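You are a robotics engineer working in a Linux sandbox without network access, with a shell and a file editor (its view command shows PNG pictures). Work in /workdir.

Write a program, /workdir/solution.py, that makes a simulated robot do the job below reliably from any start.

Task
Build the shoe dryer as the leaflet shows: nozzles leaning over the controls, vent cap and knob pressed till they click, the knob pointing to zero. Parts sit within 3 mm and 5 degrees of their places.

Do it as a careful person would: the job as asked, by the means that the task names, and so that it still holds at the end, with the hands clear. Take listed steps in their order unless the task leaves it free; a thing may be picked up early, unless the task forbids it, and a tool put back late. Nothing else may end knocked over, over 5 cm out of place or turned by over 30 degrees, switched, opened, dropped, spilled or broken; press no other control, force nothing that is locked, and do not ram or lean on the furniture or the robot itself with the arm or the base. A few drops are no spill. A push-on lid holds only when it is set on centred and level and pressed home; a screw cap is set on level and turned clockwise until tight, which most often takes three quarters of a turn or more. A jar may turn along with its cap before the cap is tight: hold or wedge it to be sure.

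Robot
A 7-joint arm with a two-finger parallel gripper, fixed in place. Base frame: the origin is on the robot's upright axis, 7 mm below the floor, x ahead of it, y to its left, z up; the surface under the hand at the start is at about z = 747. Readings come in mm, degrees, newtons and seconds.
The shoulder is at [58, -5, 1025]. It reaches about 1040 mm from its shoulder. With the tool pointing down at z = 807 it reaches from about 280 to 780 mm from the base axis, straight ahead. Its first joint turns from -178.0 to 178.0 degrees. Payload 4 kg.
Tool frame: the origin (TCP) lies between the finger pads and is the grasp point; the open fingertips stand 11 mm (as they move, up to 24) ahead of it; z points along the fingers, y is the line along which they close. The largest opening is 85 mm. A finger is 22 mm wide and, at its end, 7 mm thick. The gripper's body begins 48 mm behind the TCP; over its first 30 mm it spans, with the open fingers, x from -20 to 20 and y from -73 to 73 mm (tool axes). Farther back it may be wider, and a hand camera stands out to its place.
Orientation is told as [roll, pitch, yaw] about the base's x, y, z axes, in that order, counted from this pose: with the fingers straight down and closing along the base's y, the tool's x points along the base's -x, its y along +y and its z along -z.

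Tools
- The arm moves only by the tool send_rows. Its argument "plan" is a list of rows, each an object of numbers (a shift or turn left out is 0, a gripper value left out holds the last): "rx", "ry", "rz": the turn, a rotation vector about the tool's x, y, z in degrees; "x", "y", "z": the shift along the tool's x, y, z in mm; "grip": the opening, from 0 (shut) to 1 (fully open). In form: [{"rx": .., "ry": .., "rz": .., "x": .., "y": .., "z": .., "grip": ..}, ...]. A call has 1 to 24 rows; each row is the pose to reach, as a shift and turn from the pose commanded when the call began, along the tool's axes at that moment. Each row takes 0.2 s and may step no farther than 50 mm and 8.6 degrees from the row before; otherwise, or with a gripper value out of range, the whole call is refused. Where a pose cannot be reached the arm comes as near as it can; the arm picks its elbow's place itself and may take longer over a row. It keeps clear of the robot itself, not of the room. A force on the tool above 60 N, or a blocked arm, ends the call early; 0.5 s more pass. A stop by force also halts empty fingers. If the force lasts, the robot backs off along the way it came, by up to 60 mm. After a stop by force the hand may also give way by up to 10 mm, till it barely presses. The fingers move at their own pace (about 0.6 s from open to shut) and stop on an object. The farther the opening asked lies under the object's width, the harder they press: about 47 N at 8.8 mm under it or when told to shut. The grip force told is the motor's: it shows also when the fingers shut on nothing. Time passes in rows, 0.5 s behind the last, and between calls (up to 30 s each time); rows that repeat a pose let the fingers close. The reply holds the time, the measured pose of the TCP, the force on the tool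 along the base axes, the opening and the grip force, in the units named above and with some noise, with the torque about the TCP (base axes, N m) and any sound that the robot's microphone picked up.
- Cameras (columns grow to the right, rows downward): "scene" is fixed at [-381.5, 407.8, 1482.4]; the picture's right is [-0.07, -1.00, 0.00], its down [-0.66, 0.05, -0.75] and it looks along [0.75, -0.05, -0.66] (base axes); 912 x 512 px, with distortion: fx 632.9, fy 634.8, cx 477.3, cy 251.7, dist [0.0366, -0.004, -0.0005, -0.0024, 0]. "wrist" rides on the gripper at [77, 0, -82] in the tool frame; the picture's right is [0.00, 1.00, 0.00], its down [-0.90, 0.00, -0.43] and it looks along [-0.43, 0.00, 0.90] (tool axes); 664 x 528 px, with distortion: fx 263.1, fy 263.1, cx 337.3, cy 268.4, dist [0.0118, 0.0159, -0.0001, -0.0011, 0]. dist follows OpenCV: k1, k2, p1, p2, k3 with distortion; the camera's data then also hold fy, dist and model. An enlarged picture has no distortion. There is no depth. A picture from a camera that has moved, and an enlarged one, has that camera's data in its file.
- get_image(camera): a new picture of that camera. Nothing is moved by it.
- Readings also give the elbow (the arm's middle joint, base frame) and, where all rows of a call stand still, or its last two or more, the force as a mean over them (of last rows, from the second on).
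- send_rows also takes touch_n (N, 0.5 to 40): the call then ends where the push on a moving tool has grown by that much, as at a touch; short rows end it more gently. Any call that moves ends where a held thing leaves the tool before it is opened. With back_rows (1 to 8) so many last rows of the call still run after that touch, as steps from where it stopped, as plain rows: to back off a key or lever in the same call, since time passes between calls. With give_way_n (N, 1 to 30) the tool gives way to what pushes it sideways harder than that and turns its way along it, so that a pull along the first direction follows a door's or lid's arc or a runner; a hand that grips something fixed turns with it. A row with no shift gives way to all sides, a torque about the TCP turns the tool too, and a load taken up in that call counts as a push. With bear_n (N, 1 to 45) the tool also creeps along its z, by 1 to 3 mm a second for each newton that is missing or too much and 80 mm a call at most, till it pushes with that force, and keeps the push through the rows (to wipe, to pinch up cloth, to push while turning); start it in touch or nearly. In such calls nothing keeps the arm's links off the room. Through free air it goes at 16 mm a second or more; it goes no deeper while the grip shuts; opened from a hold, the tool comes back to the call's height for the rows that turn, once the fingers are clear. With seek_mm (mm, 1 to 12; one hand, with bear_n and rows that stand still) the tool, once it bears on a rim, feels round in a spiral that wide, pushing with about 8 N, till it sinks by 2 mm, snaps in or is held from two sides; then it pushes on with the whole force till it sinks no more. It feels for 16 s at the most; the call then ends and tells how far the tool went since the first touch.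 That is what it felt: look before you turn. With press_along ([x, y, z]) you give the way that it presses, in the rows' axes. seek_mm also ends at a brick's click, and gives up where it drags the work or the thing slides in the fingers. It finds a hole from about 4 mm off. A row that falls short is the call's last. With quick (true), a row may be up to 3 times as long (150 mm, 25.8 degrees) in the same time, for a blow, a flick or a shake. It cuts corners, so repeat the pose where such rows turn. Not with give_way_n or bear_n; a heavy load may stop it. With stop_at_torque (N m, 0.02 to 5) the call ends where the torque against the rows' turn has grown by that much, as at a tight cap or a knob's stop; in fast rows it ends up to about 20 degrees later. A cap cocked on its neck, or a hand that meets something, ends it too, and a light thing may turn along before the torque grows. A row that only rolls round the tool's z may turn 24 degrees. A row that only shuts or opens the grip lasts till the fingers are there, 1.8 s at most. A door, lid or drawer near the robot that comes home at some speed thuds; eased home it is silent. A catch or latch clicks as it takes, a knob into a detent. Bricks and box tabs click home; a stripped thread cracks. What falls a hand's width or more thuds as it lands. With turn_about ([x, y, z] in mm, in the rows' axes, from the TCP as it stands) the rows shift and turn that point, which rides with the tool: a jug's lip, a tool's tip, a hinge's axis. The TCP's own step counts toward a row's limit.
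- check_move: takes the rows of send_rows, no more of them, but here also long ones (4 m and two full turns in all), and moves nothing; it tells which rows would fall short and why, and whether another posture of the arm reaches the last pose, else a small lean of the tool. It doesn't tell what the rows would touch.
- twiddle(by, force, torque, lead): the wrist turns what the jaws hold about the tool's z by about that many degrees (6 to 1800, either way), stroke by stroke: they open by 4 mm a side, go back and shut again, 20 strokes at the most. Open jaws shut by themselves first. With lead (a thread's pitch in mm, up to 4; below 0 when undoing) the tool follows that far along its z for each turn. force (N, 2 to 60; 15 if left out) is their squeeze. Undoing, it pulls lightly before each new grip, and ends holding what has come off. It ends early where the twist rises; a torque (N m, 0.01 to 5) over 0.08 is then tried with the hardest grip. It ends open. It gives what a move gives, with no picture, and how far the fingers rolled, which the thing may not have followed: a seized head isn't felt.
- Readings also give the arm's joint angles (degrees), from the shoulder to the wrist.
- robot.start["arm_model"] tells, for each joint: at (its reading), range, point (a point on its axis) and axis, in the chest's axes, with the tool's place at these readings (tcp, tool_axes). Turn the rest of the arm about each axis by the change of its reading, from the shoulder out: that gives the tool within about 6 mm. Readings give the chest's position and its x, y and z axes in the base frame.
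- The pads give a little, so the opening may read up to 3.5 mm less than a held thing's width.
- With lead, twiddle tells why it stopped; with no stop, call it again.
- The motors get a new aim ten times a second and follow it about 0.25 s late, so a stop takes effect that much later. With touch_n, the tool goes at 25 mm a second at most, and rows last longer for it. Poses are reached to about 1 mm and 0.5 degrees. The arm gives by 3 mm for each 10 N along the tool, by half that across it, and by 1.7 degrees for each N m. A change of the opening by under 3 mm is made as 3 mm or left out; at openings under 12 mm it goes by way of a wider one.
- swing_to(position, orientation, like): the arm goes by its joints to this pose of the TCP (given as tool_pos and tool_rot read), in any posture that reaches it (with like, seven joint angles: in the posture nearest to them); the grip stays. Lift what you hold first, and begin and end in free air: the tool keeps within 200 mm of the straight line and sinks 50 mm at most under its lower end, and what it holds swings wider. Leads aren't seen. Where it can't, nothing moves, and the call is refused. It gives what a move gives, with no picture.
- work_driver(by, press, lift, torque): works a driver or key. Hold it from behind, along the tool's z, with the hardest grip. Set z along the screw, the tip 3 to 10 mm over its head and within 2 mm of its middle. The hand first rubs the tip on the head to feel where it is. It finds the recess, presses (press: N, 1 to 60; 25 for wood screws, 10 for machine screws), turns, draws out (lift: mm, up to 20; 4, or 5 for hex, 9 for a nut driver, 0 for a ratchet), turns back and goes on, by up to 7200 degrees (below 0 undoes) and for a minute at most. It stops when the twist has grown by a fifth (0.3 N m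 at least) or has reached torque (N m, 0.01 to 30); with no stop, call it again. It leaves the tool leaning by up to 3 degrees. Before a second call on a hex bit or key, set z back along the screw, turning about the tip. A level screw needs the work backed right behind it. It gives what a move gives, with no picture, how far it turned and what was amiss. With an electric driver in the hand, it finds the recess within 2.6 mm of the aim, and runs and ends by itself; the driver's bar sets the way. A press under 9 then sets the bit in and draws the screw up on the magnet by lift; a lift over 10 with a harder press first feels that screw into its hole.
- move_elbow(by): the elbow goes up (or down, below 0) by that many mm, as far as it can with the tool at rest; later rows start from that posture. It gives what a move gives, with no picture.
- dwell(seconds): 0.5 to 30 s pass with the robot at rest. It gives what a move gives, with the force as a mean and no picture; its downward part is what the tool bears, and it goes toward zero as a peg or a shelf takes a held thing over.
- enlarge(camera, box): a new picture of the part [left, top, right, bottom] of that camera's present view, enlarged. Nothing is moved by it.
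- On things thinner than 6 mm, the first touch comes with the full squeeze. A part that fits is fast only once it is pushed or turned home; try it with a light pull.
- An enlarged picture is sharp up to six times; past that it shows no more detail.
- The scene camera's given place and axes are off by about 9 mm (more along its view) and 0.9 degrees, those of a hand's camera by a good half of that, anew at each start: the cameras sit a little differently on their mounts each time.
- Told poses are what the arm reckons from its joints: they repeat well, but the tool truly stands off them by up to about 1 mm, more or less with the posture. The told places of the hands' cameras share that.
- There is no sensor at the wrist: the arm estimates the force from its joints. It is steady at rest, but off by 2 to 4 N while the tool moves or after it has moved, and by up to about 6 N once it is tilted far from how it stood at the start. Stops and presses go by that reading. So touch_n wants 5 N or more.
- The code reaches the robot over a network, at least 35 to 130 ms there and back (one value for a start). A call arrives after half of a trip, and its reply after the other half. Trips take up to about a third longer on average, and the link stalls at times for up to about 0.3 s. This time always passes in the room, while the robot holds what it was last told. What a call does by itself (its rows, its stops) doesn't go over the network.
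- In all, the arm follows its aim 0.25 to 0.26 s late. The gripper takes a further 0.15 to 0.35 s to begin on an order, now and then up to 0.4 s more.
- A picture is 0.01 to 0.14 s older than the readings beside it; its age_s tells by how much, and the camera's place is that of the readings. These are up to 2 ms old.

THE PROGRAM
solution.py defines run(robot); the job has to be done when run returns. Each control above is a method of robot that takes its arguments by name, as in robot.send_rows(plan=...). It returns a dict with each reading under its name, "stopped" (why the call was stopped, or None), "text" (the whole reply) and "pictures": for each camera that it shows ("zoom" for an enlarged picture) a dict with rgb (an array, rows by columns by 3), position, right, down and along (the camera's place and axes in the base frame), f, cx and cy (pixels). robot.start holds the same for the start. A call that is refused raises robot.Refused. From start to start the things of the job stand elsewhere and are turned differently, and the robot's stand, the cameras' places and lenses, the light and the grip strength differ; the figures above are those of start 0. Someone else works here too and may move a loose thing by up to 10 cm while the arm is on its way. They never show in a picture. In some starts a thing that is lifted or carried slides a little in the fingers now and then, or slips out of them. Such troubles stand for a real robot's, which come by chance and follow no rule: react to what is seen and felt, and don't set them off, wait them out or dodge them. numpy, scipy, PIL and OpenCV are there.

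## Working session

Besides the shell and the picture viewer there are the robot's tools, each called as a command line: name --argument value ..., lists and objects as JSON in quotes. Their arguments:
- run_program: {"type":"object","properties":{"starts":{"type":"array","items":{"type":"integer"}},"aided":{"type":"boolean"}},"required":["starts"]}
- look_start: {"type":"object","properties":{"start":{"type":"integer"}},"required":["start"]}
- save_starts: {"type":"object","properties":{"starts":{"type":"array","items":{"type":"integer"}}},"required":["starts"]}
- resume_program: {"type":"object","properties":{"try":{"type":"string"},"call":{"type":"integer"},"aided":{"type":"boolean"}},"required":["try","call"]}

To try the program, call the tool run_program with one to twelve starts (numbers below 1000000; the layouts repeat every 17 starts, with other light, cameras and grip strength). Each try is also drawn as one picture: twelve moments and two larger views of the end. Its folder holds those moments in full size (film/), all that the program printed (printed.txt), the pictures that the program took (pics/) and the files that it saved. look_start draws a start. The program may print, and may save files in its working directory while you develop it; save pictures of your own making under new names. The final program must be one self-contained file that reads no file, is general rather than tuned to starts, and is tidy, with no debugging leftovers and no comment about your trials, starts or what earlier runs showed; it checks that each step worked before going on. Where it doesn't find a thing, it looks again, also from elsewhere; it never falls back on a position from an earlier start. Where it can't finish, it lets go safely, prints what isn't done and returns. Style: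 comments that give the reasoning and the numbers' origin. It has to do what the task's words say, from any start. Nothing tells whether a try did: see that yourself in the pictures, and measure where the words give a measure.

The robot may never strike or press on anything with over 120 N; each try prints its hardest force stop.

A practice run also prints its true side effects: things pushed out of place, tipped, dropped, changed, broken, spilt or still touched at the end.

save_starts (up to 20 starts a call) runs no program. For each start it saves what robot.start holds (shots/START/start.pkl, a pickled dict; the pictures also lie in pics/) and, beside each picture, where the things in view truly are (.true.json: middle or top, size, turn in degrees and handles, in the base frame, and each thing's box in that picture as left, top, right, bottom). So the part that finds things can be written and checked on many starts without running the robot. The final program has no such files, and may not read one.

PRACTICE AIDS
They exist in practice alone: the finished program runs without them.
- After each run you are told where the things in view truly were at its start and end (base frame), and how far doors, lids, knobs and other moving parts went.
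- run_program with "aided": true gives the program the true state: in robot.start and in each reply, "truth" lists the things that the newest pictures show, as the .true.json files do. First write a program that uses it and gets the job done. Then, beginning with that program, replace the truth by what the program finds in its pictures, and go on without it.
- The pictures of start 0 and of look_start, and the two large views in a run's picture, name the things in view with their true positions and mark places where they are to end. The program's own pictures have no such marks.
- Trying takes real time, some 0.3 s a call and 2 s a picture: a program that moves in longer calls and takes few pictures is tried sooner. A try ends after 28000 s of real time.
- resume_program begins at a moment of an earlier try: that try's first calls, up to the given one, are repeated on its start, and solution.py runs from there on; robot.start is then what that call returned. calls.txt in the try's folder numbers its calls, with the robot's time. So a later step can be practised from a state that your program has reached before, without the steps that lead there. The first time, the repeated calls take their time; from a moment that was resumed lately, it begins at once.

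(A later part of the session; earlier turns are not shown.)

```bash
cd /workdir && cat src/c_hand.py src/d_sight.py
```

```text
# ---------------------------------------------------------------------------
# The hand, in the tool frame
# ---------------------------------------------------------------------------

OPENING = 85.0
CAMERA = shift(77, 0, -82) @ turn(y=-25.5) @ turn(z=90)


def fingertip(width):
    """How far the tips stand ahead of the TCP: they swing on links of 57.5 mm,
    from 11 mm when open to 24 mm when shut."""
    return np.sqrt(57.5 ** 2 - (width / 2 - 5.6) ** 2) - 33.0


def box(x, y, z):
    """A box from its three spans, as (pose of its middle, half sizes)."""
    spans = np.array([x, y, z], float)
    return shift(*spans.mean(1)), np.abs(spans[:, 1] - spans[:, 0]) / 2


def link(start, end, half_x, half_thick):
    """A box round a finger link whose pivots lie at these (y, z)."""
    (y0, z0), (y1, z1) = start, end
    pose = shift(0, (y0 + y1) / 2, (z0 + z1) / 2) @ turn(x=heading([y1 - y0, z1 - z0]))
    return pose, np.array([half_x, np.hypot(y1 - y0, z1 - z0) / 2 + 6, half_thick])


def finger_boxes(width):
    """The pads and their linkages, measured in pictures of the hand."""
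    tip, gap = fingertip(width), width / 2
    swing = np.arccos((gap - 5.6) / 57.5) - 0.99
    boxes = []
    for s in (1, -1):
        crank = (s * (30.6 + 31.7 * np.cos(swing)), -83.5 + 31.7 * np.sin(swing))
        inner, outer = (s * (gap + 7.6), tip - 44.5), (s * (gap + 25.6), tip - 51)
        boxes += [box((-11, 11), (s * gap, s * (gap + 7)), (tip - 37.5, tip)),
                  box((-8, 8), (s * (gap + 7), s * (gap + 13)), (tip - 38, tip - 3)),
                  link((s * 13.2, -77.5), inner, 19.5, 6),
                  link(inner, outer, 14, 9),
                  link(crank, outer, 14, 6)]
    return boxes


BODY_BOXES = [box((-20, 20), (-58, 58), (-92, -64)),                    # palm and cranks
              box((-36, 36), (-22, 22), (-92, -66)),                    # the palm's round middle
              box((-39, 39), (-42, 42), (-135, -88)),                   # motor housing
              box((-58, -30), (-18, 18), (-113, -73)),                  # plug box
              (CAMERA @ shift(z=-14), np.array([14.0, 14.0, 14.0])),    # camera
              box((35, 75), (-7, 7), (-122, -95)),                      # its bracket
              box((35, 82), (-47, 47), (-165, -133)),                   # the wrist's sensor head
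              box((-43, 43), (-43, 43), (-355, -135))]                  # wrist


def finger_triangles(width):
    """What the fingers hide from the camera, with 1.5 mm to spare."""
    triangles = []
    for pose, half in finger_boxes(width) + BODY_BOXES[:2]:
        x, y, z = half + 1.5
        points, faces = placed(pose, block(2 * x, 2 * y, -z, z))
        triangles.append(points[faces])
    return np.array(triangles)


def box_points(boxes, spacing):
    """Points all over the boxes' faces."""
    points = []
    for pose, half in boxes:
        grid = lattice(*[np.linspace(-h, h, int(2 * h / spacing) + 2) for h in half])
        points.append(apply(pose, grid[np.isclose(np.abs(grid), half).any(1)]))
    return np.vstack(points)


@lru_cache(maxsize=None)
def finger_points(width):
    return box_points(finger_boxes(width), 10)


BODY_POINTS = box_points(BODY_BOXES, 20)


# ---------------------------------------------------------------------------
# Seeing: colours tell roughly where a thing is, its edges tell exactly
# ---------------------------------------------------------------------------

# Hues and least and most strength of each colour, as read from pictures of the kit.
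COLOURS = {"table": ((180, 258), 0.13, 0.5), "green": ((180, 268), 0.47, 9), "blue": ((90, 175), 0.25, 9),
           "wood": ((272, 350), 0.22, 0.85), "orange": ((272, 355), 0.55, 9)}


def chroma(rgb):
    """Log red and log blue over green. With the camera's soft highlights stretched
    again, these are much the same in shade and in sunlight."""
    rgb = np.asarray(rgb, np.float32)
    tone = np.log(rgb + 8) - 0.2 * np.log(1 - (rgb / 275) ** 3)
    return tone[..., [0, 2]] - tone[..., [1]]


class Eye:
    """What is learnt about a camera: how it sits on its mount, and how it shows grey."""

    def __init__(self, picture):
        self.error = np.eye(4)
        tints = chroma(picture["rgb"]).reshape(-1, 2)
        # The green table fills much of the first picture; its chroma lies 0.2 under grey's.
        self.grey = np.median(tints[(tints < [-0.06, -0.1]).all(1)], axis=0) + 0.2


class View:
    """One picture, with the camera's pose and the triangles of the fingers in it."""

    def __init__(self, picture, eye, fingers=np.zeros((0, 12, 3, 3))):
        self.eye, self.fingers = eye, fingers
        self.told = shift(*picture["position"])
        axes = np.c_[picture["right"], picture["down"], picture["along"]]
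        self.told[:3, :3] = Rotation.from_matrix(axes).as_matrix()
        self.focus = np.array([picture["f"], picture.get("fy", picture["f"])])
        self.centre = np.array([picture["cx"], picture["cy"]])
        self.rgb = np.asarray(picture["rgb"], np.uint8)
        self.size = np.array(self.rgb.shape[1::-1])
        self.frame = np.pad(np.ones(self.size[::-1] - 12, np.uint8), 6)
        if "dist" in picture:
            lens = np.vstack([np.c_[np.diag(self.focus), self.centre], UP])
            self.rgb, self.frame = (cv2.undistort(image, lens, np.array(picture["dist"], float))
                                    for image in (self.rgb, self.frame))

    @property
    def pose(self):
        return self.told @ self.eye.error

    @cached_property
    def tone(self):
        """Log brightness, so that an edge is as strong in shade as in light."""
        return cv2.GaussianBlur(np.log(self.rgb.astype(np.float32) + 20), (0, 0), 0.8)

    @cached_property
    def grain(self):
        return np.median(norm(self.tone[::4, 2:] - self.tone[::4, :-2], axis=2))

    @cached_property
    def colours(self):
        """A mask for each colour."""
        rgb = cv2.GaussianBlur(self.rgb, (0, 0), 0.8)
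        red, blue = np.moveaxis(chroma(rgb) - self.eye.grey, -1, 0)
        hue, strength, light = heading([red, blue]) % 360, np.hypot(red, blue), rgb[..., 1]
        masks = {name: (hue > hues[0]) & (hue < hues[1]) & (strength > least) & (strength < most)
                 for name, (hues, least, most) in COLOURS.items()}
        grey = (strength < 0.28) & ~masks["table"]
        # The exposure adapts, so pale and dark are told against the table, or else against
        # the base, which is 1.7 times as light. Dark walls mirror the table's green.
        level = np.median(light[masks["table"]]) if masks["table"].mean() > 0.2 else np.median(light) / 1.7
        masks["dark"] = (grey & (light < 1.15 * level)) | (masks["table"] & (light < 0.4 * level))
        masks["pale"] = (grey & (light > 0.7 * level)) | (rgb.min(axis=2) > 225)
        masks["printed"] = ~masks["table"]
        # The white mesh within the filter's green frame counts as green too.
        framed = cv2.morphologyEx(masks["green"].astype(np.uint8), cv2.MORPH_OPEN, np.ones((2, 2)))
        for outline in cv2.findContours(framed, cv2.RETR_EXTERNAL, cv2.CHAIN_APPROX_SIMPLE)[0]:
            cv2.fillConvexPoly(framed, cv2.convexHull(outline), 1)
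        masks["green"] |= (framed > 0) & masks["pale"]
        return masks

    def local(self, points):
        return apply(inv(self.pose), points)

    def pixels(self, local):
        return local[..., :2] / np.maximum(local[..., 2:], 1.0) * self.focus + self.centre

    def cover(self, bodies):
        """The pixels within the convex outlines of the bodies, each given by its points."""
        mask = np.zeros_like(self.frame)
        for points in bodies:
            local = self.local(points)
            corners = self.pixels(local[local[..., 2] > 5]).astype(np.int32)
            if len(corners) > 2:
                cv2.fillConvexPoly(mask, cv2.convexHull(corners), 1)
        return cv2.dilate(mask, np.ones((3, 3))) > 0

    def votes(self, colour, bodies=()):
        """Per pixel: 1 for the colour, -1 for another, 0 where a finger or one of the bodies shows."""
        return np.where(self.colours[colour], 1, -1) * self.frame * ~self.cover([*self.fingers, *bodies])

    def read(self, image, local):
        columns, rows = np.moveaxis(np.clip(self.pixels(local) + 0.5, 0, self.size - 1).astype(int), -1, 0)
        return image[rows, columns]


def hidden(points, triangles):
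    """Which points lie over 1 mm behind one of the triangles, seen from the origin."""
    volume = np.einsum("ij,ij->i", triangles[:, 0], np.cross(triangles[:, 1], triangles[:, 2]))
    triangles, volume = triangles[volume < -1e-6], volume[volume < -1e-6, None]
    a, b, c = (points @ (np.cross(triangles[:, i - 2], triangles[:, i - 1]) / volume).T for i in range(3))
    return ((a > 0) & (b > 0) & (c > 0) & (a + b + c > 1 + 1 / norm(points, axis=1)[:, None])).any(1)


def likeness(thing, views, votes, shifts):
    """For each shift of the thing: how well its colour fills its outline and ends there
    (1 at best), and in how many views that could be judged."""
    total, seen = np.zeros(len(shifts)), np.zeros(len(shifts))
    for view, vote in zip(views, votes):
        pose = inv(view.pose) @ thing.pose
        moves = (shifts @ view.pose[:3, :3])[:, None]
        within = view.read(vote, apply(pose, thing.shape.cloud[:70]) + moves)
        if not within.any():
            continue
        halo = apply(pose, thing.shape.halo)
        halo = halo[~hidden(10 * halo, apply(pose, thing.shape.points)[thing.shape.faces])][:70]
        beside = view.read(vote, halo + moves)
        shown = np.abs(within).mean(1)
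        total += (within > 0).mean(1) - shown * ((beside > 0) + 0.3 * (beside == 0)).mean(1)
        seen += shown
    return total / (seen + 0.3), seen


def edge_points(thing, view, others):
    """Points, 5 pixels apart, on the edges of the thing that the view should show,
    in the camera's frame, and the directions across these edges in the picture."""
    shape, pose = thing.shape, inv(view.pose) @ thing.pose
    corners = apply(pose, shape.points)
    facing = np.einsum("ij,ij->i", shape.normals @ pose[:3, :3].T, corners[shape.faces[:, 0]]) < 0
    one, other = facing[shape.sides].T
    ends = corners[shape.edges[(one != other) | (shape.creased & one) | shape.marked]]
    ends = ends[ends[..., 2].min(1) > 20]
    along = view.pixels(ends[:, 1]) - view.pixels(ends[:, 0])
    lengths = norm(along, axis=1) + 1e-9
    marks = np.arange(2.5, lengths.sum(), 5.0)
    k = np.searchsorted(np.cumsum(lengths), marks)
    share = ((np.cumsum(lengths)[k] - marks) / lengths[k])[:, None]
    points = ends[k, 0] * share + ends[k, 1] * (1 - share)
    normals = along[k, ::-1] * [1, -1] / lengths[k, None]
    keep = view.read(view.frame, points) > 0
    middle = apply(pose, shape.middle)
    for triangles in [view.fingers.reshape(-1, 3, 3)] + [t.points[t.shape.faces] for t in others if t is thing
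                                       or overlap(middle, shape.radius, view.local(t.middle), t.shape.radius)]:
        keep[keep] = ~hidden(points[keep], view.local(triangles))
    return points[keep], normals[keep]


def overlap(middle, radius, other_middle, other_radius):
    """Whether two balls may cover each other, seen from the origin."""
    spread = np.arcsin(np.minimum([radius / norm(middle), other_radius / norm(other_middle)], 1)).sum()
    return angle_between(middle, other_middle) < np.degrees(spread)


def nearest_edges(view, points, normals, reach):
    """How far (mm) along its normal each point finds an edge, and how clear that is (0 to 1)."""
    scale = view.focus[0] / points[:, 2]
    reach = np.maximum(reach * scale, 2.5)[:, None]
    steps = np.arange(-int(reach.max()) - 3, int(reach.max()) + 4)
    lines = view.pixels(points)[:, None] + normals[:, None] * steps[:, None]
    sideways = (normals[:, ::-1] * [1, -1])[:, None]
    profile = np.mean([cv2.remap(view.tone, (lines + k * sideways).astype(np.float32), None,
                                 cv2.INTER_LINEAR, borderMode=cv2.BORDER_REPLICATE)
                       for k in (-1.7, 0, 1.7)], axis=0)
    slope = norm(profile[:, 2:] - profile[:, :-2], axis=2)
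    before, here, after = slope[:, :-2], slope[:, 1:-1], slope[:, 2:]
    peak = (here > before) & (here >= after) & (here > max(0.04, 2 * view.grain))
    offset = steps[2:-2] + peak * 0.5 * (before - after) / np.minimum(before - 2 * here + after, -1e-9)
    clear = (peak & (np.abs(offset) < reach)) * np.sqrt(np.minimum(here / 0.3, 1))
    best = np.arange(len(points)), np.argmax(clear * np.exp(-2 * (offset / reach) ** 2), axis=1)
    return offset[best] / scale, clear[best]


# How far a first guess may be off: shifts along, then turns about, three axes.
LEVEL = (20, 20, 10, 0.05, 0.05, 20)        # stands level at some height
STANDING = (20, 20, 0.3, 0.05, 0.05, 20)    # stands on the table
FREE = (20, 20, 20, 20, 20, 20)
MOUNT = (6, 6, 10, 0.6, 0.6, 0.6)            # a camera on its mount, as specified


def fit(group, views, others, slack, reach, axes=np.eye(3), calibrate=False):
    """Moves the things of the group as one, till their edges lie on those in the views.

    Edges are first sought within reach (mm), then ever nearer. With calibrate, the
    camera's seat on its mount is fitted too. Returns how many edge points found an
    edge where it should be, and how many were looked for.
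    """
    eye, moved = views[0].eye, np.zeros(12)
    stiffness = np.diag(np.r_[slack, np.multiply(MOUNT, 1 if calibrate else 1e-6)] ** -2.0)
    while True:
        middle, found = group[0].middle, []
        for view, thing in itertools.product(views, group):
            points, normals = edge_points(thing, view, [*group, *others])
            if len(points):
                # A point's shift along this direction is what moves it across its edge.
                across_edge = np.c_[normals, -np.sum(normals * points[:, :2], axis=1) / points[:, 2]]
                to_axes = view.pose[:3, :3].T @ axes
                lever = np.radians(np.cross(points - view.local(middle), across_edge))
                effect = np.c_[across_edge @ to_axes, lever @ to_axes,
                               -across_edge, -np.radians(np.cross(points, across_edge))]
                pixel = np.maximum(points[:, 2] / view.focus[0], 0.5)
                found.append((effect, *nearest_edges(view, points, normals, reach), pixel))
        if not found:
            return 0, 1
        effect, offset, clear, pixel = map(np.concatenate, zip(*found))
        step = np.zeros(12)
        for _ in range(6):
            miss = (offset - effect @ step) / np.maximum(reach / 4, pixel / 2)
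            weighted = effect.T * (clear / (1 + miss ** 2) * (0.5 / pixel) ** 2)
            step = np.linalg.solve(weighted @ effect + stiffness, weighted @ offset - stiffness @ moved)
        moved += step
        for thing in group:
            thing.pose = about(middle, shift(*axes @ step[:3]) @ turn(*axes @ step[3:6])) @ thing.pose
        eye.error = eye.error @ shift(*step[6:9]) @ turn(*step[9:])
        if reach < 0.9:
            return np.sum((clear > 0) & (np.abs(offset - effect @ step) < pixel)), len(offset)
        reach *= 0.72


def guesses(kind, views, votes, feet, rests):
    """Likely poses with the foot at one of the feet, as (likeness, pose), the best first."""
    # Steps of yaw that move the thing's rim by about 8 mm, but no finer than 6 degrees.
    yaws = np.linspace(0, 360, 12 * int(np.clip(kind.shape.radius / 15, 2, 5)), endpoint=False)
    centre, tried, found = feet.mean(0), [], []
    for rest, yaw in itertools.product(rests, yaws):
        pose = turn(z=yaw) @ rest
        alike = np.reshape(tried, (-1, 9)) @ pose[:3, :3].ravel() > 1 + 2 * np.cos(np.radians(3))
        if not alike.any():
            tried += [(pose @ same)[:3, :3] for same in kind.symmetries]
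            scores = likeness(Thing(kind, shift(*centre) @ pose), views, votes, feet - centre)[0]
            found.append((scores.max(), shift(*feet[scores.argmax()]) @ pose))
    return sorted(found, key=lambda guess: -guess[0])


def best_fit(kind, poses, views, others, slack, reach, axes=np.eye(3)):
    """Fits each pose; returns the thing whose edges are borne out best, and their share."""
    things = [Thing(kind, pose) for pose in poses]
    met, sought = np.transpose([fit([thing], views, others, slack, reach, axes) for thing in things])
    best = np.argmax(met * (met / sought) ** 2)
    return things[best], met[best] / sought[best]
```

```bash
cd /workdir && cat src/e_scene.py src/f_arm.py
```

```text
# ---------------------------------------------------------------------------
# The table and what is known to be on it
# ---------------------------------------------------------------------------

class Scene:
    def __init__(self):
        self.height = 740.0     # the table's top, to 15 mm, until the base has been measured
        self.sides = None       # the lines of the table's edges
        self.table = None       # points all over it
        self.things = []
        self.built = []         # of these, the base and the parts that sit on it
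        self.props = np.zeros((0, 3))   # points on the wooden rest that the bridge comes on
        self.mishaps = []       # tool poses at which something went wrong with the part in hand

    def find_table(self, views):
        span = np.arange(-1400, 1400, 20)
        cells = lattice(span, span, [self.height])
        green = np.any([view.read(view.votes("table"), view.local(cells)) > 0 for view in views], axis=0)
        green = cv2.morphologyEx(green.reshape(len(span), -1).astype(np.uint8), cv2.MORPH_OPEN, np.ones((3, 3)))
        self.sides = ConvexHull(cells[green.ravel() > 0, :2]).equations
        self.table = cells[self.inset(cells) > -1]

    def inset(self, points):
        """How far inside the table's edges the points lie."""
        return -(points[..., :2] @ self.sides[:, :2].T + self.sides[:, 2]).max(-1)

    def others(self, *things):
        return [thing for thing in self.things if thing not in things]

    def over_base(self, points):
        if not self.built:
            return np.zeros(np.shape(points)[:-1], bool)
        return (np.abs(apply(inv(self.built[0].pose), points)) < BASE.shape.high)[..., :2].all(-1)

    def ground(self, points):
        """The height of the table or of the base's deck under the points."""
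        return self.height + DECK * self.over_base(points)

    def distrust(self, poses):
        """A cost for each tool pose that is much like one that went wrong."""
        cost = np.zeros(len(poses))
        for mishap in self.mishaps:
            apart = (poses - mishap)[:, :3]
            cost += 4 * np.exp(-np.sum((apart / [0.4, 0.4, 0.4, 100]) ** 2, axis=(1, 2)))   # 16 degrees, 100 mm
        return cost

    def votes(self, views, colour, *sought):
        """The views' votes, with none for known things, or for the colour beyond the table.
        The filter stands in its holder, so that must not blind the search for it."""
        bodies = [apply(thing.pose, np.vstack([thing.shape.points, thing.shape.cloud[:1000]]))
                  for thing in self.others(*sought) if (thing.kind, colour) != (HOLDER, FILTER.colour)]
        bodies += [apply(base.pose, spigot(DECK, 88, *at)) for base in self.built[:1] for at in SPIGOTS]
        return [np.minimum(view.votes(colour, bodies), view.cover([self.table])) for view in views]

    def find_props(self, views, middle):
        """The bridge hides much of its rest, so that is mapped as what shows of it: wood
        (nearly white in sunlight) at the rest's height of 12 mm."""
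        span = np.arange(-160, 161, 2)
        cells = lattice(middle[0] + span, middle[1] + span, [self.height + 12])
        shown = np.array([view.read(np.maximum(wood, pale), view.local(cells)) for view, wood, pale
                          in zip(views, self.votes(views, "wood"), self.votes(views, "pale"))])
        wood = ((shown.min(0) >= 0) & (shown.max(0) > 0)).reshape(len(span), -1).astype(np.uint8)
        self.props = cells[cv2.morphologyEx(wood, cv2.MORPH_OPEN, np.ones((2, 2))).ravel() > 0]

    def search(self, kind, views, rests, *sought):
        """Likely poses of a thing of the kind, anywhere on the table or the base, the best first."""
        votes = self.votes(views, kind.colour, *sought)
        step = max(4, kind.shape.radius / 12)
        span = np.arange(-1100, 1100, step)
        feet = lattice(span, span, [self.height])
        if kind is not BASE:
            feet[:, 2] = self.ground(feet)
        breadth = (kind.shape.high - kind.shape.low)[:2].min()
        on_table = self.inset(feet) > breadth / 2 - 40
        middles = feet[on_table] + kind.shape.middle[2] * UP
        shown = np.array([view.read(vote, view.local(middles)) for view, vote in zip(views, votes)])
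        share = np.zeros(len(feet), np.float32)
        share[on_table] = (shown > 0).sum(0) / np.maximum((shown != 0).sum(0), 1)
        size = int(breadth / step) | 1
        count, patches = cv2.connectedComponents(
            (cv2.blur(share.reshape(len(span), -1), (size, size)) > 0.3).astype(np.uint8))
        found = [guess for patch in range(1, count)
                 for guess in guesses(kind, views, votes, feet[patches.ravel() == patch], rests)[:4]]
        return sorted(found, key=lambda guess: -guess[0])


class Relief:
    """The heights of the table and its things, on a grid. All counts as solid underneath,
    so a hand that is clear at a pose is also clear all the way up from it."""

    CELL, CELLS = 2.0, 1200

    def __init__(self, scene, *but):
        self.scene = scene
        self.top = top = np.full((self.CELLS, self.CELLS), scene.height, np.float32)
        points = np.vstack([scene.props] + [apply(t.pose, t.shape.cloud) for t in scene.others(*but)])
        np.maximum.at(top, self.cells(points[:, 0], points[:, 1]), points[:, 2].astype(np.float32))
        # The fingers keep 4 mm from things, the rest of the hand 14 mm (and 8 mm over them).
        self.tight, self.wide = (
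            cv2.dilate(top, cv2.getStructuringElement(cv2.MORPH_ELLIPSE, (size, size))) + over
            for size, over in [(5, 0), (15, 8)])

    def cells(self, x, y):
        return tuple(np.clip(v / self.CELL + self.CELLS / 2, 0, self.CELLS - 1).astype(np.int32) for v in (x, y))

    def gap(self, poses, points, heights):
        """For each pose, how far the points that ride with it stay over the heights."""
        poses = np.reshape(poses, (-1, 4, 4)).astype(np.float32)
        x, y, z = (poses[:, k, :3] @ points.T.astype(np.float32) + poses[:, k, 3:] for k in range(3))
        return (z - heights[self.cells(x, y)]).min(1)

    def clearance(self, poses, *widths):
        """How far the hand stays over everything, at each of these openings."""
        fingers = np.vstack([finger_points(round(min(width, OPENING))) for width in widths])
        return np.minimum(self.gap(poses, fingers, self.tight), self.gap(poses, BODY_POINTS, self.wide))

    def room(self, level):
        """For each cell, how far off the nearest thing is that stands higher than the level."""
        return self.CELL * cv2.distanceTransform((self.tight < level).astype(np.uint8), cv2.DIST_L2, 5)

    def free_spots(self, near):
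        """Four roomy spots on the table, the best first, at a distance where the hand can lean to both sides."""
        spots = self.scene.table
        room = np.minimum(self.room(self.scene.height + 1)[self.cells(spots[:, 0], spots[:, 1])],
                          2 * self.scene.inset(spots) - 60)
        reach = (spots - SHOULDER)[:, :2]
        awkward = (np.maximum(np.abs(norm(reach, axis=1) - 540) - 50, 0)
                   + 10 * np.maximum(heading(reach.T) - (MAST - 45), 0))
        merit = np.minimum(room, 170) - 500 * (room < 60) - awkward - 0.15 * norm(spots - near, axis=1)
        for _ in range(4):
            best = spots[merit.argmax()]
            merit[norm(spots - best, axis=1) < 70] = -np.inf
            yield np.r_[best[:2], self.scene.height]


# ---------------------------------------------------------------------------
# The arm. Its lengths are those of robot.start["arm_model"].
# ---------------------------------------------------------------------------

SHOULDER = np.array([60.0, 0.0, 1025.0])
UPPER_ARM, FOREARM, HAND = 420.8, 314.3, 309.5
LONGEST, SHORTEST = 722.0, 265.0    # shoulder to wrist, with the elbow off its stops
MAST = 126.0                        # the bearing of the mast on the robot's stand, 190 mm from the shoulder
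GIVE = 0.6                          # mm that the aim runs ahead of the tool, for each newton it pushes
TOUCH = 7.0                         # N; the force reading wanders by up to 4 N while the tool moves
ROWS, ROW_KEYS = 24, ("x", "y", "z", "rx", "ry", "rz")


class Trouble(Exception):
    """A step did not go as planned."""


class OutOfSight(Trouble):
    """The camera cannot be brought to look at a place."""


def stance_pose(radius, bearing, height, roll=0.0, outward=0.0, sideways=0.0):
    """A tool pose in terms that suit the arm. The fingers point down but for the two
    leans; the roll is about that of the last joint, 0 with the camera on the far side."""
    return (shift(*SHOULDER[:2]) @ turn(z=bearing) @ shift(radius, 0, height)
            @ turn(sideways, -outward) @ turn(z=roll) @ turn(x=180))


def stance_of(pose):
    reach = (pose[:3, 3] - SHOULDER)[:2]
    local = turn(z=-heading(reach)) @ pose
    lean = turn_onto(-UP, local[:3, 2])
    sideways, inward, _ = turn_vector(lean)
    return np.array([norm(reach), heading(reach), pose[2, 3],
                     heading((inv(lean) @ local)[:, 0]), -inward, sideways])


def dot(u, v):
    return np.sum(u * v, axis=-1)


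class Posture:
    """The arm's shape for each of some tool poses, with the elbow up."""

    def __init__(self, poses):
        x, y, z, place = np.moveaxis(np.reshape(poses, (-1, 4, 4))[:, :3], 2, 0)
        wrist = place - HAND * z - SHOULDER
        self.span = span = norm(wrist, axis=1)
        side = np.cross(UP, wrist) / norm(wrist[:, :2], axis=1, keepdims=True)
        cosine = np.clip((span ** 2 + FOREARM ** 2 - UPPER_ARM ** 2) / (2 * span * FOREARM), -1, 1)[:, None]
        forearm = (cosine * wrist + np.sqrt(1 - cosine ** 2) * np.cross(side, wrist)) / span[:, None]
        hinge = np.cross(forearm, z)
        self.bend = dot(hinge, side)    # the sine of how far the hand is bent in from the forearm's line
        # The last joint's roll counts from the wrist's hinge, which stays level where there is no bend.
        plain, roll = (heading([-dot(axis, y), dot(axis, x)]) for axis in (side, hinge + 0.2 * side))
        self.roll = np.maximum(np.abs(plain), np.abs(plain + wrap(roll - plain)))
        self.nod, self.lean = (np.degrees(np.arccos(np.clip(dot(z, axis), -1, 1))) for axis in (forearm, -UP))
        self.off_mast = MAST - heading(wrist.T)
        self.elbow_out = dot(wrist - FOREARM * forearm, np.cross(side, UP))


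def strain(poses):
    """How awkward each tool pose is: 0 at best, infinite out of reach."""
    def beyond(amount, scale):
        return (np.maximum(amount, 0) / scale) ** 2

    arm = Posture(poses)
    # With the elbow right over the shoulder or the hand bent outward, the arm may turn inside out.
    cost = ((arm.lean / 30) ** 2 + (arm.roll / 125) ** 4 + beyond(arm.span - 690, 40)
            + beyond(36 - arm.off_mast, 10) + beyond(160 - arm.elbow_out, 40) + beyond(0.15 - arm.bend, 0.15))
    # The wrist nods to 117 degrees and rolls to 175.
    possible = ((arm.span < LONGEST) & (arm.span > SHORTEST) & (arm.nod < 112) & (arm.roll < 160)
                & (arm.lean < 80) & (arm.off_mast > 20) & (arm.bend > -0.15))
    return np.where(possible, cost, np.inf)


def within_reach(stance):
    """The stance, leaning outward no less than the arm's length needs and no more than the wrist allows."""
    stance = np.array(stance, float)
    while Posture(stance_pose(*stance)).bend < -0.15 and stance[4] > 0:
        stance[4] -= 2
    while Posture(stance_pose(*stance)).span > LONGEST and stance[4] < 75:
        stance[4] += 2
    return stance


def sweep(stances, stride):
    """The way round the robot through the stances, as stances a row's length apart."""
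    way = []
    for a, b in zip(stances, stances[1:]):
        probes = [stance_pose(*stance) for stance in np.linspace(a, b, 7)]
        rows = 6 * max(max(norm(p[:3, 3] - q[:3, 3]) / stride, turn_between(p, q) / 7.5)
                       for p, q in zip(probes, probes[1:]))
        way += list(np.linspace(a, b, int(np.ceil(rows - 0.01)) + 1)[1:])
    return way


def line(a, b, stride):
    """Poses on the straight way from a to b, a row's length apart. They fit into one call,
    because a touch is only told by the force's growth within a call."""
    move, turning = b[:3, 3] - a[:3, 3], turn_vector(inv(a) @ b)
    rows = int(max(min(norm(move) / stride, ROWS - 1), norm(turning) / 5)) + 1
    return [shift(*move * k / rows) @ a @ turn(*turning * k / rows) for k in range(1, rows + 1)]


class Arm:
    """Moves the tool and what it holds, and keeps track of the commanded pose."""

    def __init__(self, robot):
        self.robot, self.reading = robot, robot.start
        self.aim, self.arrivals = self.pose, 1
        self.target = self.pose     # where it last set out for
        self.held, self.in_hand, self.held_width = None, None, None
        self.snaps = 0

    @property
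    def pose(self):
        roll, pitch, yaw = self.reading["tool_rot"]
        return shift(*self.reading["tool_pos"]) @ turn(z=yaw) @ turn(y=pitch) @ turn(x=roll) @ turn(y=180)

    @property
    def width(self):
        return float(np.clip(self.reading["width"], 0, OPENING))

    def hold(self, thing):
        self.held, self.in_hand, self.held_width = thing, inv(self.pose) @ thing.pose, self.width

    def note(self, reading):
        self.reading = reading
        self.snaps += any(sound in str(reading.get("heard")) for sound in ("snap", "click"))
        if self.held:
            self.held.pose = self.pose @ self.in_hand

    def reckon(self):
        """Rows count from the commanded pose, which the tool misses by a chance 0.35 mm at
        each arrival. So the aim is reckoned on, and only drawn toward the readings."""
        miss = inv(self.aim) @ self.pose
        self.arrivals = 1 if norm(miss[:3, 3]) > 1.8 else min(self.arrivals + 1, 5)
        self.aim = self.aim @ shift(*miss[:3, 3] / self.arrivals) @ turn(*turn_vector(miss) / self.arrivals)

    def send(self, plan, **options):
        """Runs the rows. Returns why they were stopped, if they were; the aim is then back at the tool."""
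        self.note(self.robot.send_rows(plan=plan, **options))
        stopped = self.reading["stopped"]
        if stopped:
            self.aim, self.arrivals = self.pose, 0
        if self.held and ("left the tool" in str(stopped) or self.width < self.held_width - 5):
            part, self.held = self.held, None
            part.fallen = True
            raise Trouble(f"the {part.kind.name} slipped out of the fingers")
        return stopped

    def follow(self, poses, width=None, **options):
        """Goes through the poses. Returns whether it ended in touch; other stops are trouble."""
        grip = {} if width is None else {"grip": min(float(width) / OPENING, 1.0)}
        for first in range(0, len(poses), ROWS):
            batch = poses[first:first + ROWS]
            plan = [dict(zip(ROW_KEYS, map(float, [*step[:3, 3], *turn_vector(step)])), **grip)
                    for step in inv(self.aim) @ batch]
            self.aim = batch[-1]
            if self.send(plan, **options):
                if options:
                    return True
                raise Trouble("the arm met something on its way")
            miss = norm((self.pose - self.aim)[:3, 3])
            if miss > 2 and "touch_n" in options and norm(self.reading["ft_force"]) > 4:
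                continue    # a push that was too weak for a stop leaves the aim ahead of the tool
            if miss > 10 and "bear_n" not in options:
                self.swing(self.reading["joint angles"])
                raise Trouble("the arm fell short")
            self.reckon()
        return False

    def move(self, pose, stride=20.0, **options):
        return self.follow(line(self.aim, pose, stride), **options)

    def rise(self, height, stride=10.0):
        self.move(shift(z=height) @ self.aim, stride)

    def lower(self, depth, force=TOUCH, stride=2.0):
        """Goes down till it pushes with the force, or is deeper than the arm's give explains."""
        return self.move(shift(z=-depth - GIVE * force - 5) @ self.aim, stride, touch_n=force)

    def seek(self):
        """Feels round in a spiral for the way in."""
        self.follow([self.aim] * 5, bear_n=10, seek_mm=4, press_along=(-UP @ self.aim[:3, :3]).tolist())

    def grip(self, width):
        self.send([{"grip": float(np.clip(width / OPENING, 0, 1))}])

    def swing(self, joints):
        """Takes the posture nearest to these joint angles, and aims at where the tool is now."""
        self.note(self.robot.swing_to(position=self.reading["tool_pos"], orientation=self.reading["tool_rot"],
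                                      like=[float(angle) for angle in joints]))
        self.aim, self.arrivals = self.pose, 1

    def travel(self, pose, relief, width=None):
        """Goes round to the pose, over everything on the way.

        The empty hand keeps 120 mm up, which clears any loose part, also one moved unseen.
        A part is carried low and slowly, round tall things and not out over the table's edge.
        """
        self.target = pose
        widths = (self.width, self.width if width is None else width)
        load = apply(self.in_hand, self.held.shape.cloud[:400]) if self.held else finger_points(0)
        level, stride = (20, 24) if self.held else (120, 45)
        start, end = stance_of(self.aim), stance_of(pose)
        start[3] += 360 * round((self.reading["joint angles"][6] - start[3]) / 360)
        ways = []
        for bow in (0, 80, 160, -80):   # toward the robot
            way = np.array([start, *sweep([start, (start + end) / 2 - [bow, 0, 0, 0, 0, 0], end], 20)])
            if self.held:
                way[:, 2] = way[:, 2].min()
            for _ in range(2):
                poses = np.array([stance_pose(*stance) for stance in way])
                points = np.array([apply(pose, load) for pose in poses])
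                need = way[:, 2] + np.max([
                    np.zeros(len(way)), relief.scene.height + level - points[..., 2].min(1),
                    16 - relief.clearance(poses, *widths), 10 - relief.gap(poses, load, relief.wide)], axis=0)
                # Once up and once down, a row early and late, because the arm cuts corners.
                need = np.max([np.r_[need[1:], 0], need, np.r_[0, need[:-1]]], axis=0)
                way[:, 2] = np.minimum(np.maximum.accumulate(need), np.maximum.accumulate(need[::-1])[::-1])
                way = np.array([within_reach(stance) for stance in way])
            overhang = max(60 - relief.scene.inset(points.mean(1)).min(), 0) if self.held else 0
            ways.append((way[:, 2].max() + way[:, 2].mean() + 0.4 * abs(bow) + 10 * overhang
                         + 10 * np.minimum(strain(poses), 20).mean(), way))
        way = min(ways, key=lambda option: option[0])[1]
        self.follow([stance_pose(*stance) for stance in sweep([start, *way, end], stride)], width)
        # The elbow wanders sideways on long ways; reach and room are planned for it on top.
        side = np.cross(UP, apply(self.pose, [0, 0, -HAND]) - SHOULDER)
        if not self.held and abs((self.reading["elbow"] - SHOULDER) @ side) > 120 * norm(side):
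            self.note(self.robot.move_elbow(by=300))
            self.reckon()
```

```bash
cd /workdir && cat src/g_plan.py
```

```text
# ---------------------------------------------------------------------------
# Choosing grips and viewpoints
# ---------------------------------------------------------------------------

SPARE = 12.0        # how much wider than a part the fingers open
TIP_GAP = 1.7       # the tips stay this far over what is under them
DETOUR = 7.0        # the cost of setting a part down and taking it anew, as against a pose's strain


class Grips:
    """All the ways to hold a kind of part: tool poses in its frame, widths and costs.
    Only those that are square to its faces hold it exactly enough for its seat."""

    def __init__(self, kind):
        found = [grip for pinch in kind.pinches for grip in self.sample(kind, pinch)]
        self.poses, self.widths, self.costs, self.square = map(np.array, zip(*found))
        self.cloud = kind.shape.cloud

    @staticmethod
    def sample(kind, pinch):
        """The grips of one pinch. Big contacts, square to the faces and over the centre, cost least."""
        cloud, centre = apply(inv(pinch.frame), kind.shape.cloud), kind.shape.cloud.mean(0)
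        proud = np.abs(cloud[:, 1]) - pinch.width / 2
        bulges = cloud[(proud > 1.5) & (proud < 22)]    # what an opened finger could meet
        faces = lattice(np.arange(pinch.xs[0], pinch.xs[1] + 1), [-pinch.width / 2, pinch.width / 2],
                        np.arange(*pinch.zs, 0.5) + 0.25)
        fullest = 2 * min(np.ptp(pinch.xs) + 1, 20) * min(np.ptp(pinch.zs), 25)
        room = max(np.ptp(pinch.xs) / 2 - 14, 6)
        offsets = lattice(np.linspace(-room, room, 2 * int(room / 6) + 1), [0],
                          [-8, -6, -4, -2, -1, 0, 1, 2, 3.5, 5, 6.5, 8, 9.5, 12, 15])
        for side, tilt, skew in itertools.product((0, 180), range(0, 360, 15), (0, *kind.skews)):
            hand = shift(*faces.mean(0)) @ turn(z=side) @ turn(y=180 + tilt) @ turn(x=skew)
            on_faces, on_bulges = (apply(inv(hand), points) - offsets[:, None] for points in (faces, bulges))
            # Only the pads' outer 25 mm count: pressed farther back, the fingers curl in.
            touched = (np.abs(on_faces[..., 0]) < 10) & (np.abs(on_faces[..., 2] + 12.5) < 12.5)
            areas = np.minimum(touched @ (1.0 * (faces[:, 1] < 0)), touched @ (1.0 * (faces[:, 1] > 0)))
            blocked = ((np.abs(on_bulges[..., 0]) < 11.5) & (on_bulges[..., 2] < 0)).any(1)
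            at_palm = apply(inv(hand), cloud)[:, 2].min() - offsets[:, 2] < -62
            for k in np.flatnonzero((areas > 0.13 * fullest) & ~blocked & ~at_palm):
                lever = norm((apply(pinch.frame, faces[touched[k]].mean(0)) - centre)[:2])
                cost = (1.5 * np.log(1000 / areas[k]) + (lever + abs(on_faces[k, touched[k], 0].mean())) / 20
                        + abs(skew) / 8 + 0.6 * (tilt % 180 > 0) + 3 * pinch.makeshift)
                tool = pinch.frame @ hand @ shift(*offsets[k] - fingertip(pinch.width) * UP)
                yield tool, pinch.width, cost, skew == 0

    def effort(self, pose, relief, among=True):
        """The strain of each grip on the part at this pose, infinite where the hand has no room."""
        tools = pose @ self.poses
        effort = np.max([strain(tools), strain(shift(z=40) @ tools), strain(tools @ shift(z=-40))], axis=0)
        effort = np.where(among, effort + relief.scene.distrust(tools), np.inf)
        for width in set(self.widths):
            these = np.isfinite(effort) & (self.widths == width)
            effort[these] += np.where(relief.clearance(tools[these], width, width + SPARE) > TIP_GAP, 0, np.inf)
        return effort

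    def onward_costs(self, stops, seats, relief):
        """For each stop and grip, the cost of setting the part down so and getting it to a seat from there."""
        fits = relief.gap(stops, self.cloud, relief.tight) > -1
        there = self.costs / 2 + [self.effort(stop, relief, room) for stop, room in zip(stops, fits)]
        onward = self.costs / 2 + np.min([self.effort(seat, relief, self.square) for seat in seats], axis=0)
        for _ in range(4):
            costs = there + DETOUR + (there + onward).min(1, keepdims=True)
            onward = np.minimum(onward, costs.min(0))
        return costs


grips_for = lru_cache(maxsize=None)(Grips)


def plan_move(part, seats, relief, direct=True):
    """Chooses how to take the part: the tool's pose in its frame, the width, where it
    goes and whether that is a seat; None if the hand has no room.

    It goes to one of the poses in seats if one grip will do for both ends. A part that
    is far off or has fallen over goes by way of a free spot on the table, where it is
    taken anew, as often as it takes to get it upright.
    """
    grips, symmetries = grips_for(part.kind), part.kind.symmetries
    taking = grips.effort(part.pose, relief) + grips.costs
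    costs = taking + [grips.effort(seat, relief, np.isfinite(taking) & grips.square & direct) for seat in seats]
    if costs.min() > DETOUR + grips.costs.min():
        takings = grips.costs / 2 + [grips.effort(part.pose @ same, relief) for same in symmetries]
        for spot in relief.free_spots(part.middle) if np.isfinite(takings).any() else ():
            stops = [shift(*spot) @ turn(z=yaw) @ rest for rest in part.kind.rests for yaw in range(0, 360, 30)]
            by_stop = takings.min(0) + grips.onward_costs(stops, seats, relief)
            if by_stop.min() < costs.min():
                stop, grip = np.unravel_index(by_stop.argmin(), by_stop.shape)
                same = symmetries[takings[:, grip].argmin()]
                return same @ grips.poses[grip], grips.widths[grip], stops[stop] @ inv(same), False
            if np.isfinite(by_stop.min()):
                break
    seat, grip = np.unravel_index(costs.argmin(), costs.shape)
    return (grips.poses[grip], grips.widths[grip], seats[seat], True) if np.isfinite(costs.min()) else None


def plan_parking(part, in_hand, relief):
    """Where to put the held part down: upright if the grip allows, else as it hangs."""
    hanging = shift(*-part.middle[:2], -part.points[:, 2].min()) @ part.pose
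    goals = np.array([shift(*spot) @ turn(z=yaw) @ rest for rest in (part.kind.rests[0], hanging)
                      for spot in relief.free_spots(part.middle) for yaw in range(0, 360, 30)])
    tools = goals @ inv(in_hand)
    cost = strain(tools) + np.linspace(0, 16, len(goals)) + 20 * (relief.clearance(tools, 50) < 0)
    return goals[np.argmin(cost)]


def plan_shove(part, scene):
    """A straight push with the shut fingers that brings a part out of a tight spot:
    the tool's first and last pose."""
    around, among = Relief(scene, part), Relief(scene)
    cloud, foot = apply(part.pose, part.shape.cloud[:1500]), part.points[:, 2].min()
    # Its core lies 3 mm inside it, and so is clear of what it merely touches.
    core = apply(part.pose, part.shape.cloud - np.clip(part.shape.cloud - part.shape.middle, -3, 3))[:1500]
    core = core[core[:, 2] > around.top[around.cells(core[:, 0], core[:, 1])]]
    centre, room, lengths, options = cloud.mean(0), around.room(foot + 4), np.arange(10, 221, 10), []
    # A leaning fingertip is raised, so that its lower corner keeps the height.
    leans = [shift(z=norm(lean) / 6) @ turn(*apply(turn(z=heading(centre - SHOULDER)), lean))
             for lean in lattice((-20, 0, 20), (15, 0, -15, -30), [0])]
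    for course in range(0, 360, 10):
        frame = shift(*centre[:2]) @ turn(z=course)
        moved = core + lengths[:, None, None] * frame[:3, 0]
        cells = around.cells(moved[..., 0], moved[..., 1])
        free = (moved[..., 2] > around.top[cells]).all(1) & (scene.inset(moved.mean(1)) > 50)
        gain = (np.minimum(room[cells], 45).mean(1) - 0.03 * lengths
                - 0.2 * np.maximum(norm((moved.mean(1) - SHOULDER)[:, :2], axis=1), 680)
                - 10 * (scene.over_base(centre) & ~scene.over_base(moved.mean(1))))
        gain[~np.logical_and.accumulate(free) | (lengths < 25)] = -np.inf
        if np.isinf(gain.max()):
            continue
        x, y, z = apply(inv(frame), cloud).T
        for aside, height, run_up in itertools.product((0, -9, 9, -18, 18), (foot + 4, centre[2]), (20, 34)):
            met = (np.abs(y - aside) < 7) & (z > height + 1)
            for roll, lean in itertools.product(range(course, course + 360, 90), leans) if met.any() else ():
                first = (shift(*apply(frame, [x[met].min() - run_up, aside, height]))
                         @ lean @ turn(z=roll) @ turn(x=180) @ shift(z=-fingertip(0)))
                last = shift(*frame[:3, 0] * (run_up - 11 + lengths[gain.argmax()])) @ first
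                options.append((abs(aside) / 5 + (height - foot + run_up) / 20 - gain.max(), first, last))
    if options:
        costs, firsts, lasts = map(np.array, zip(*options))
        costs += strain(firsts) + strain(lasts) + scene.distrust(firsts)
        costs[among.clearance(firsts, 0) < TIP_GAP] = np.inf
        for k in np.argsort(costs)[:np.isfinite(costs).sum()]:
            if around.clearance(line(firsts[k], lasts[k], 10), 0).min() > TIP_GAP:
                return firsts[k], lasts[k]
    raise Trouble(f"the hand cannot get at the {part.kind.name}")


def poke(point, roll, relief):
    """A pose with the shut fingertips on the point, as upright and as near to the roll as can be."""
    attitudes = lattice(roll + np.arange(-180, 181, 15), range(0, 31, 5), [0])
    reach = (point - SHOULDER)[:2]
    poses = np.array([stance_pose(norm(reach), heading(reach), point[2], *attitude) @ shift(z=-fingertip(0))
                      for attitude in attitudes])
    cost = strain(shift(z=20) @ poses) + np.abs(attitudes - [roll, 0, 0]) @ [0.01, 0.2, 0]
    cost[relief.clearance(poses, 0) < TIP_GAP] = np.inf
    if np.isinf(cost.min()):
        raise Trouble("the hand has no room to press")
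    return poses[np.argmin(cost)]


def viewpoints(target, places, wish, relief, others=(), axis=np.zeros(3)):
    """Tool poses that bring the target to each of the places in the camera's frame.
    They share one roll and lean, as near to the wish as reach, room and a free view allow.
    Given an axis, the camera looks along that, either way, as far as it can."""
    bearing = heading(target - SHOULDER)
    attitudes = lattice(wish[0] + np.arange(-180, 181, 30), range(-20, 61, 10), (-20, 0, 20))
    turned = np.array([stance_pose(0, bearing, 0, *attitude) for attitude in attitudes])
    turned[:, :3, 3] = target
    cost = np.sum(((attitudes - wish) / [70, 12, 12]) ** 2, axis=1)
    choices = [turned @ shift(*-apply(CAMERA, place)) for place in places]
    for poses in choices:
        cost += strain(poses) + relief.scene.distrust(poses) - 40 * np.abs((poses @ CAMERA)[:, :3, 2] @ axis)
        cost[relief.clearance(poses, 0, OPENING) < 30] = np.inf
        for thing in others:
            cost += 6 * hidden((poses @ CAMERA)[:, :3, 3] - target, thing.points[thing.shape.faces] - target)
    if np.isinf(cost.min()):
        raise OutOfSight("the camera cannot be brought to look there")
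    return [poses[np.argmin(cost)] for poses in choices]
```

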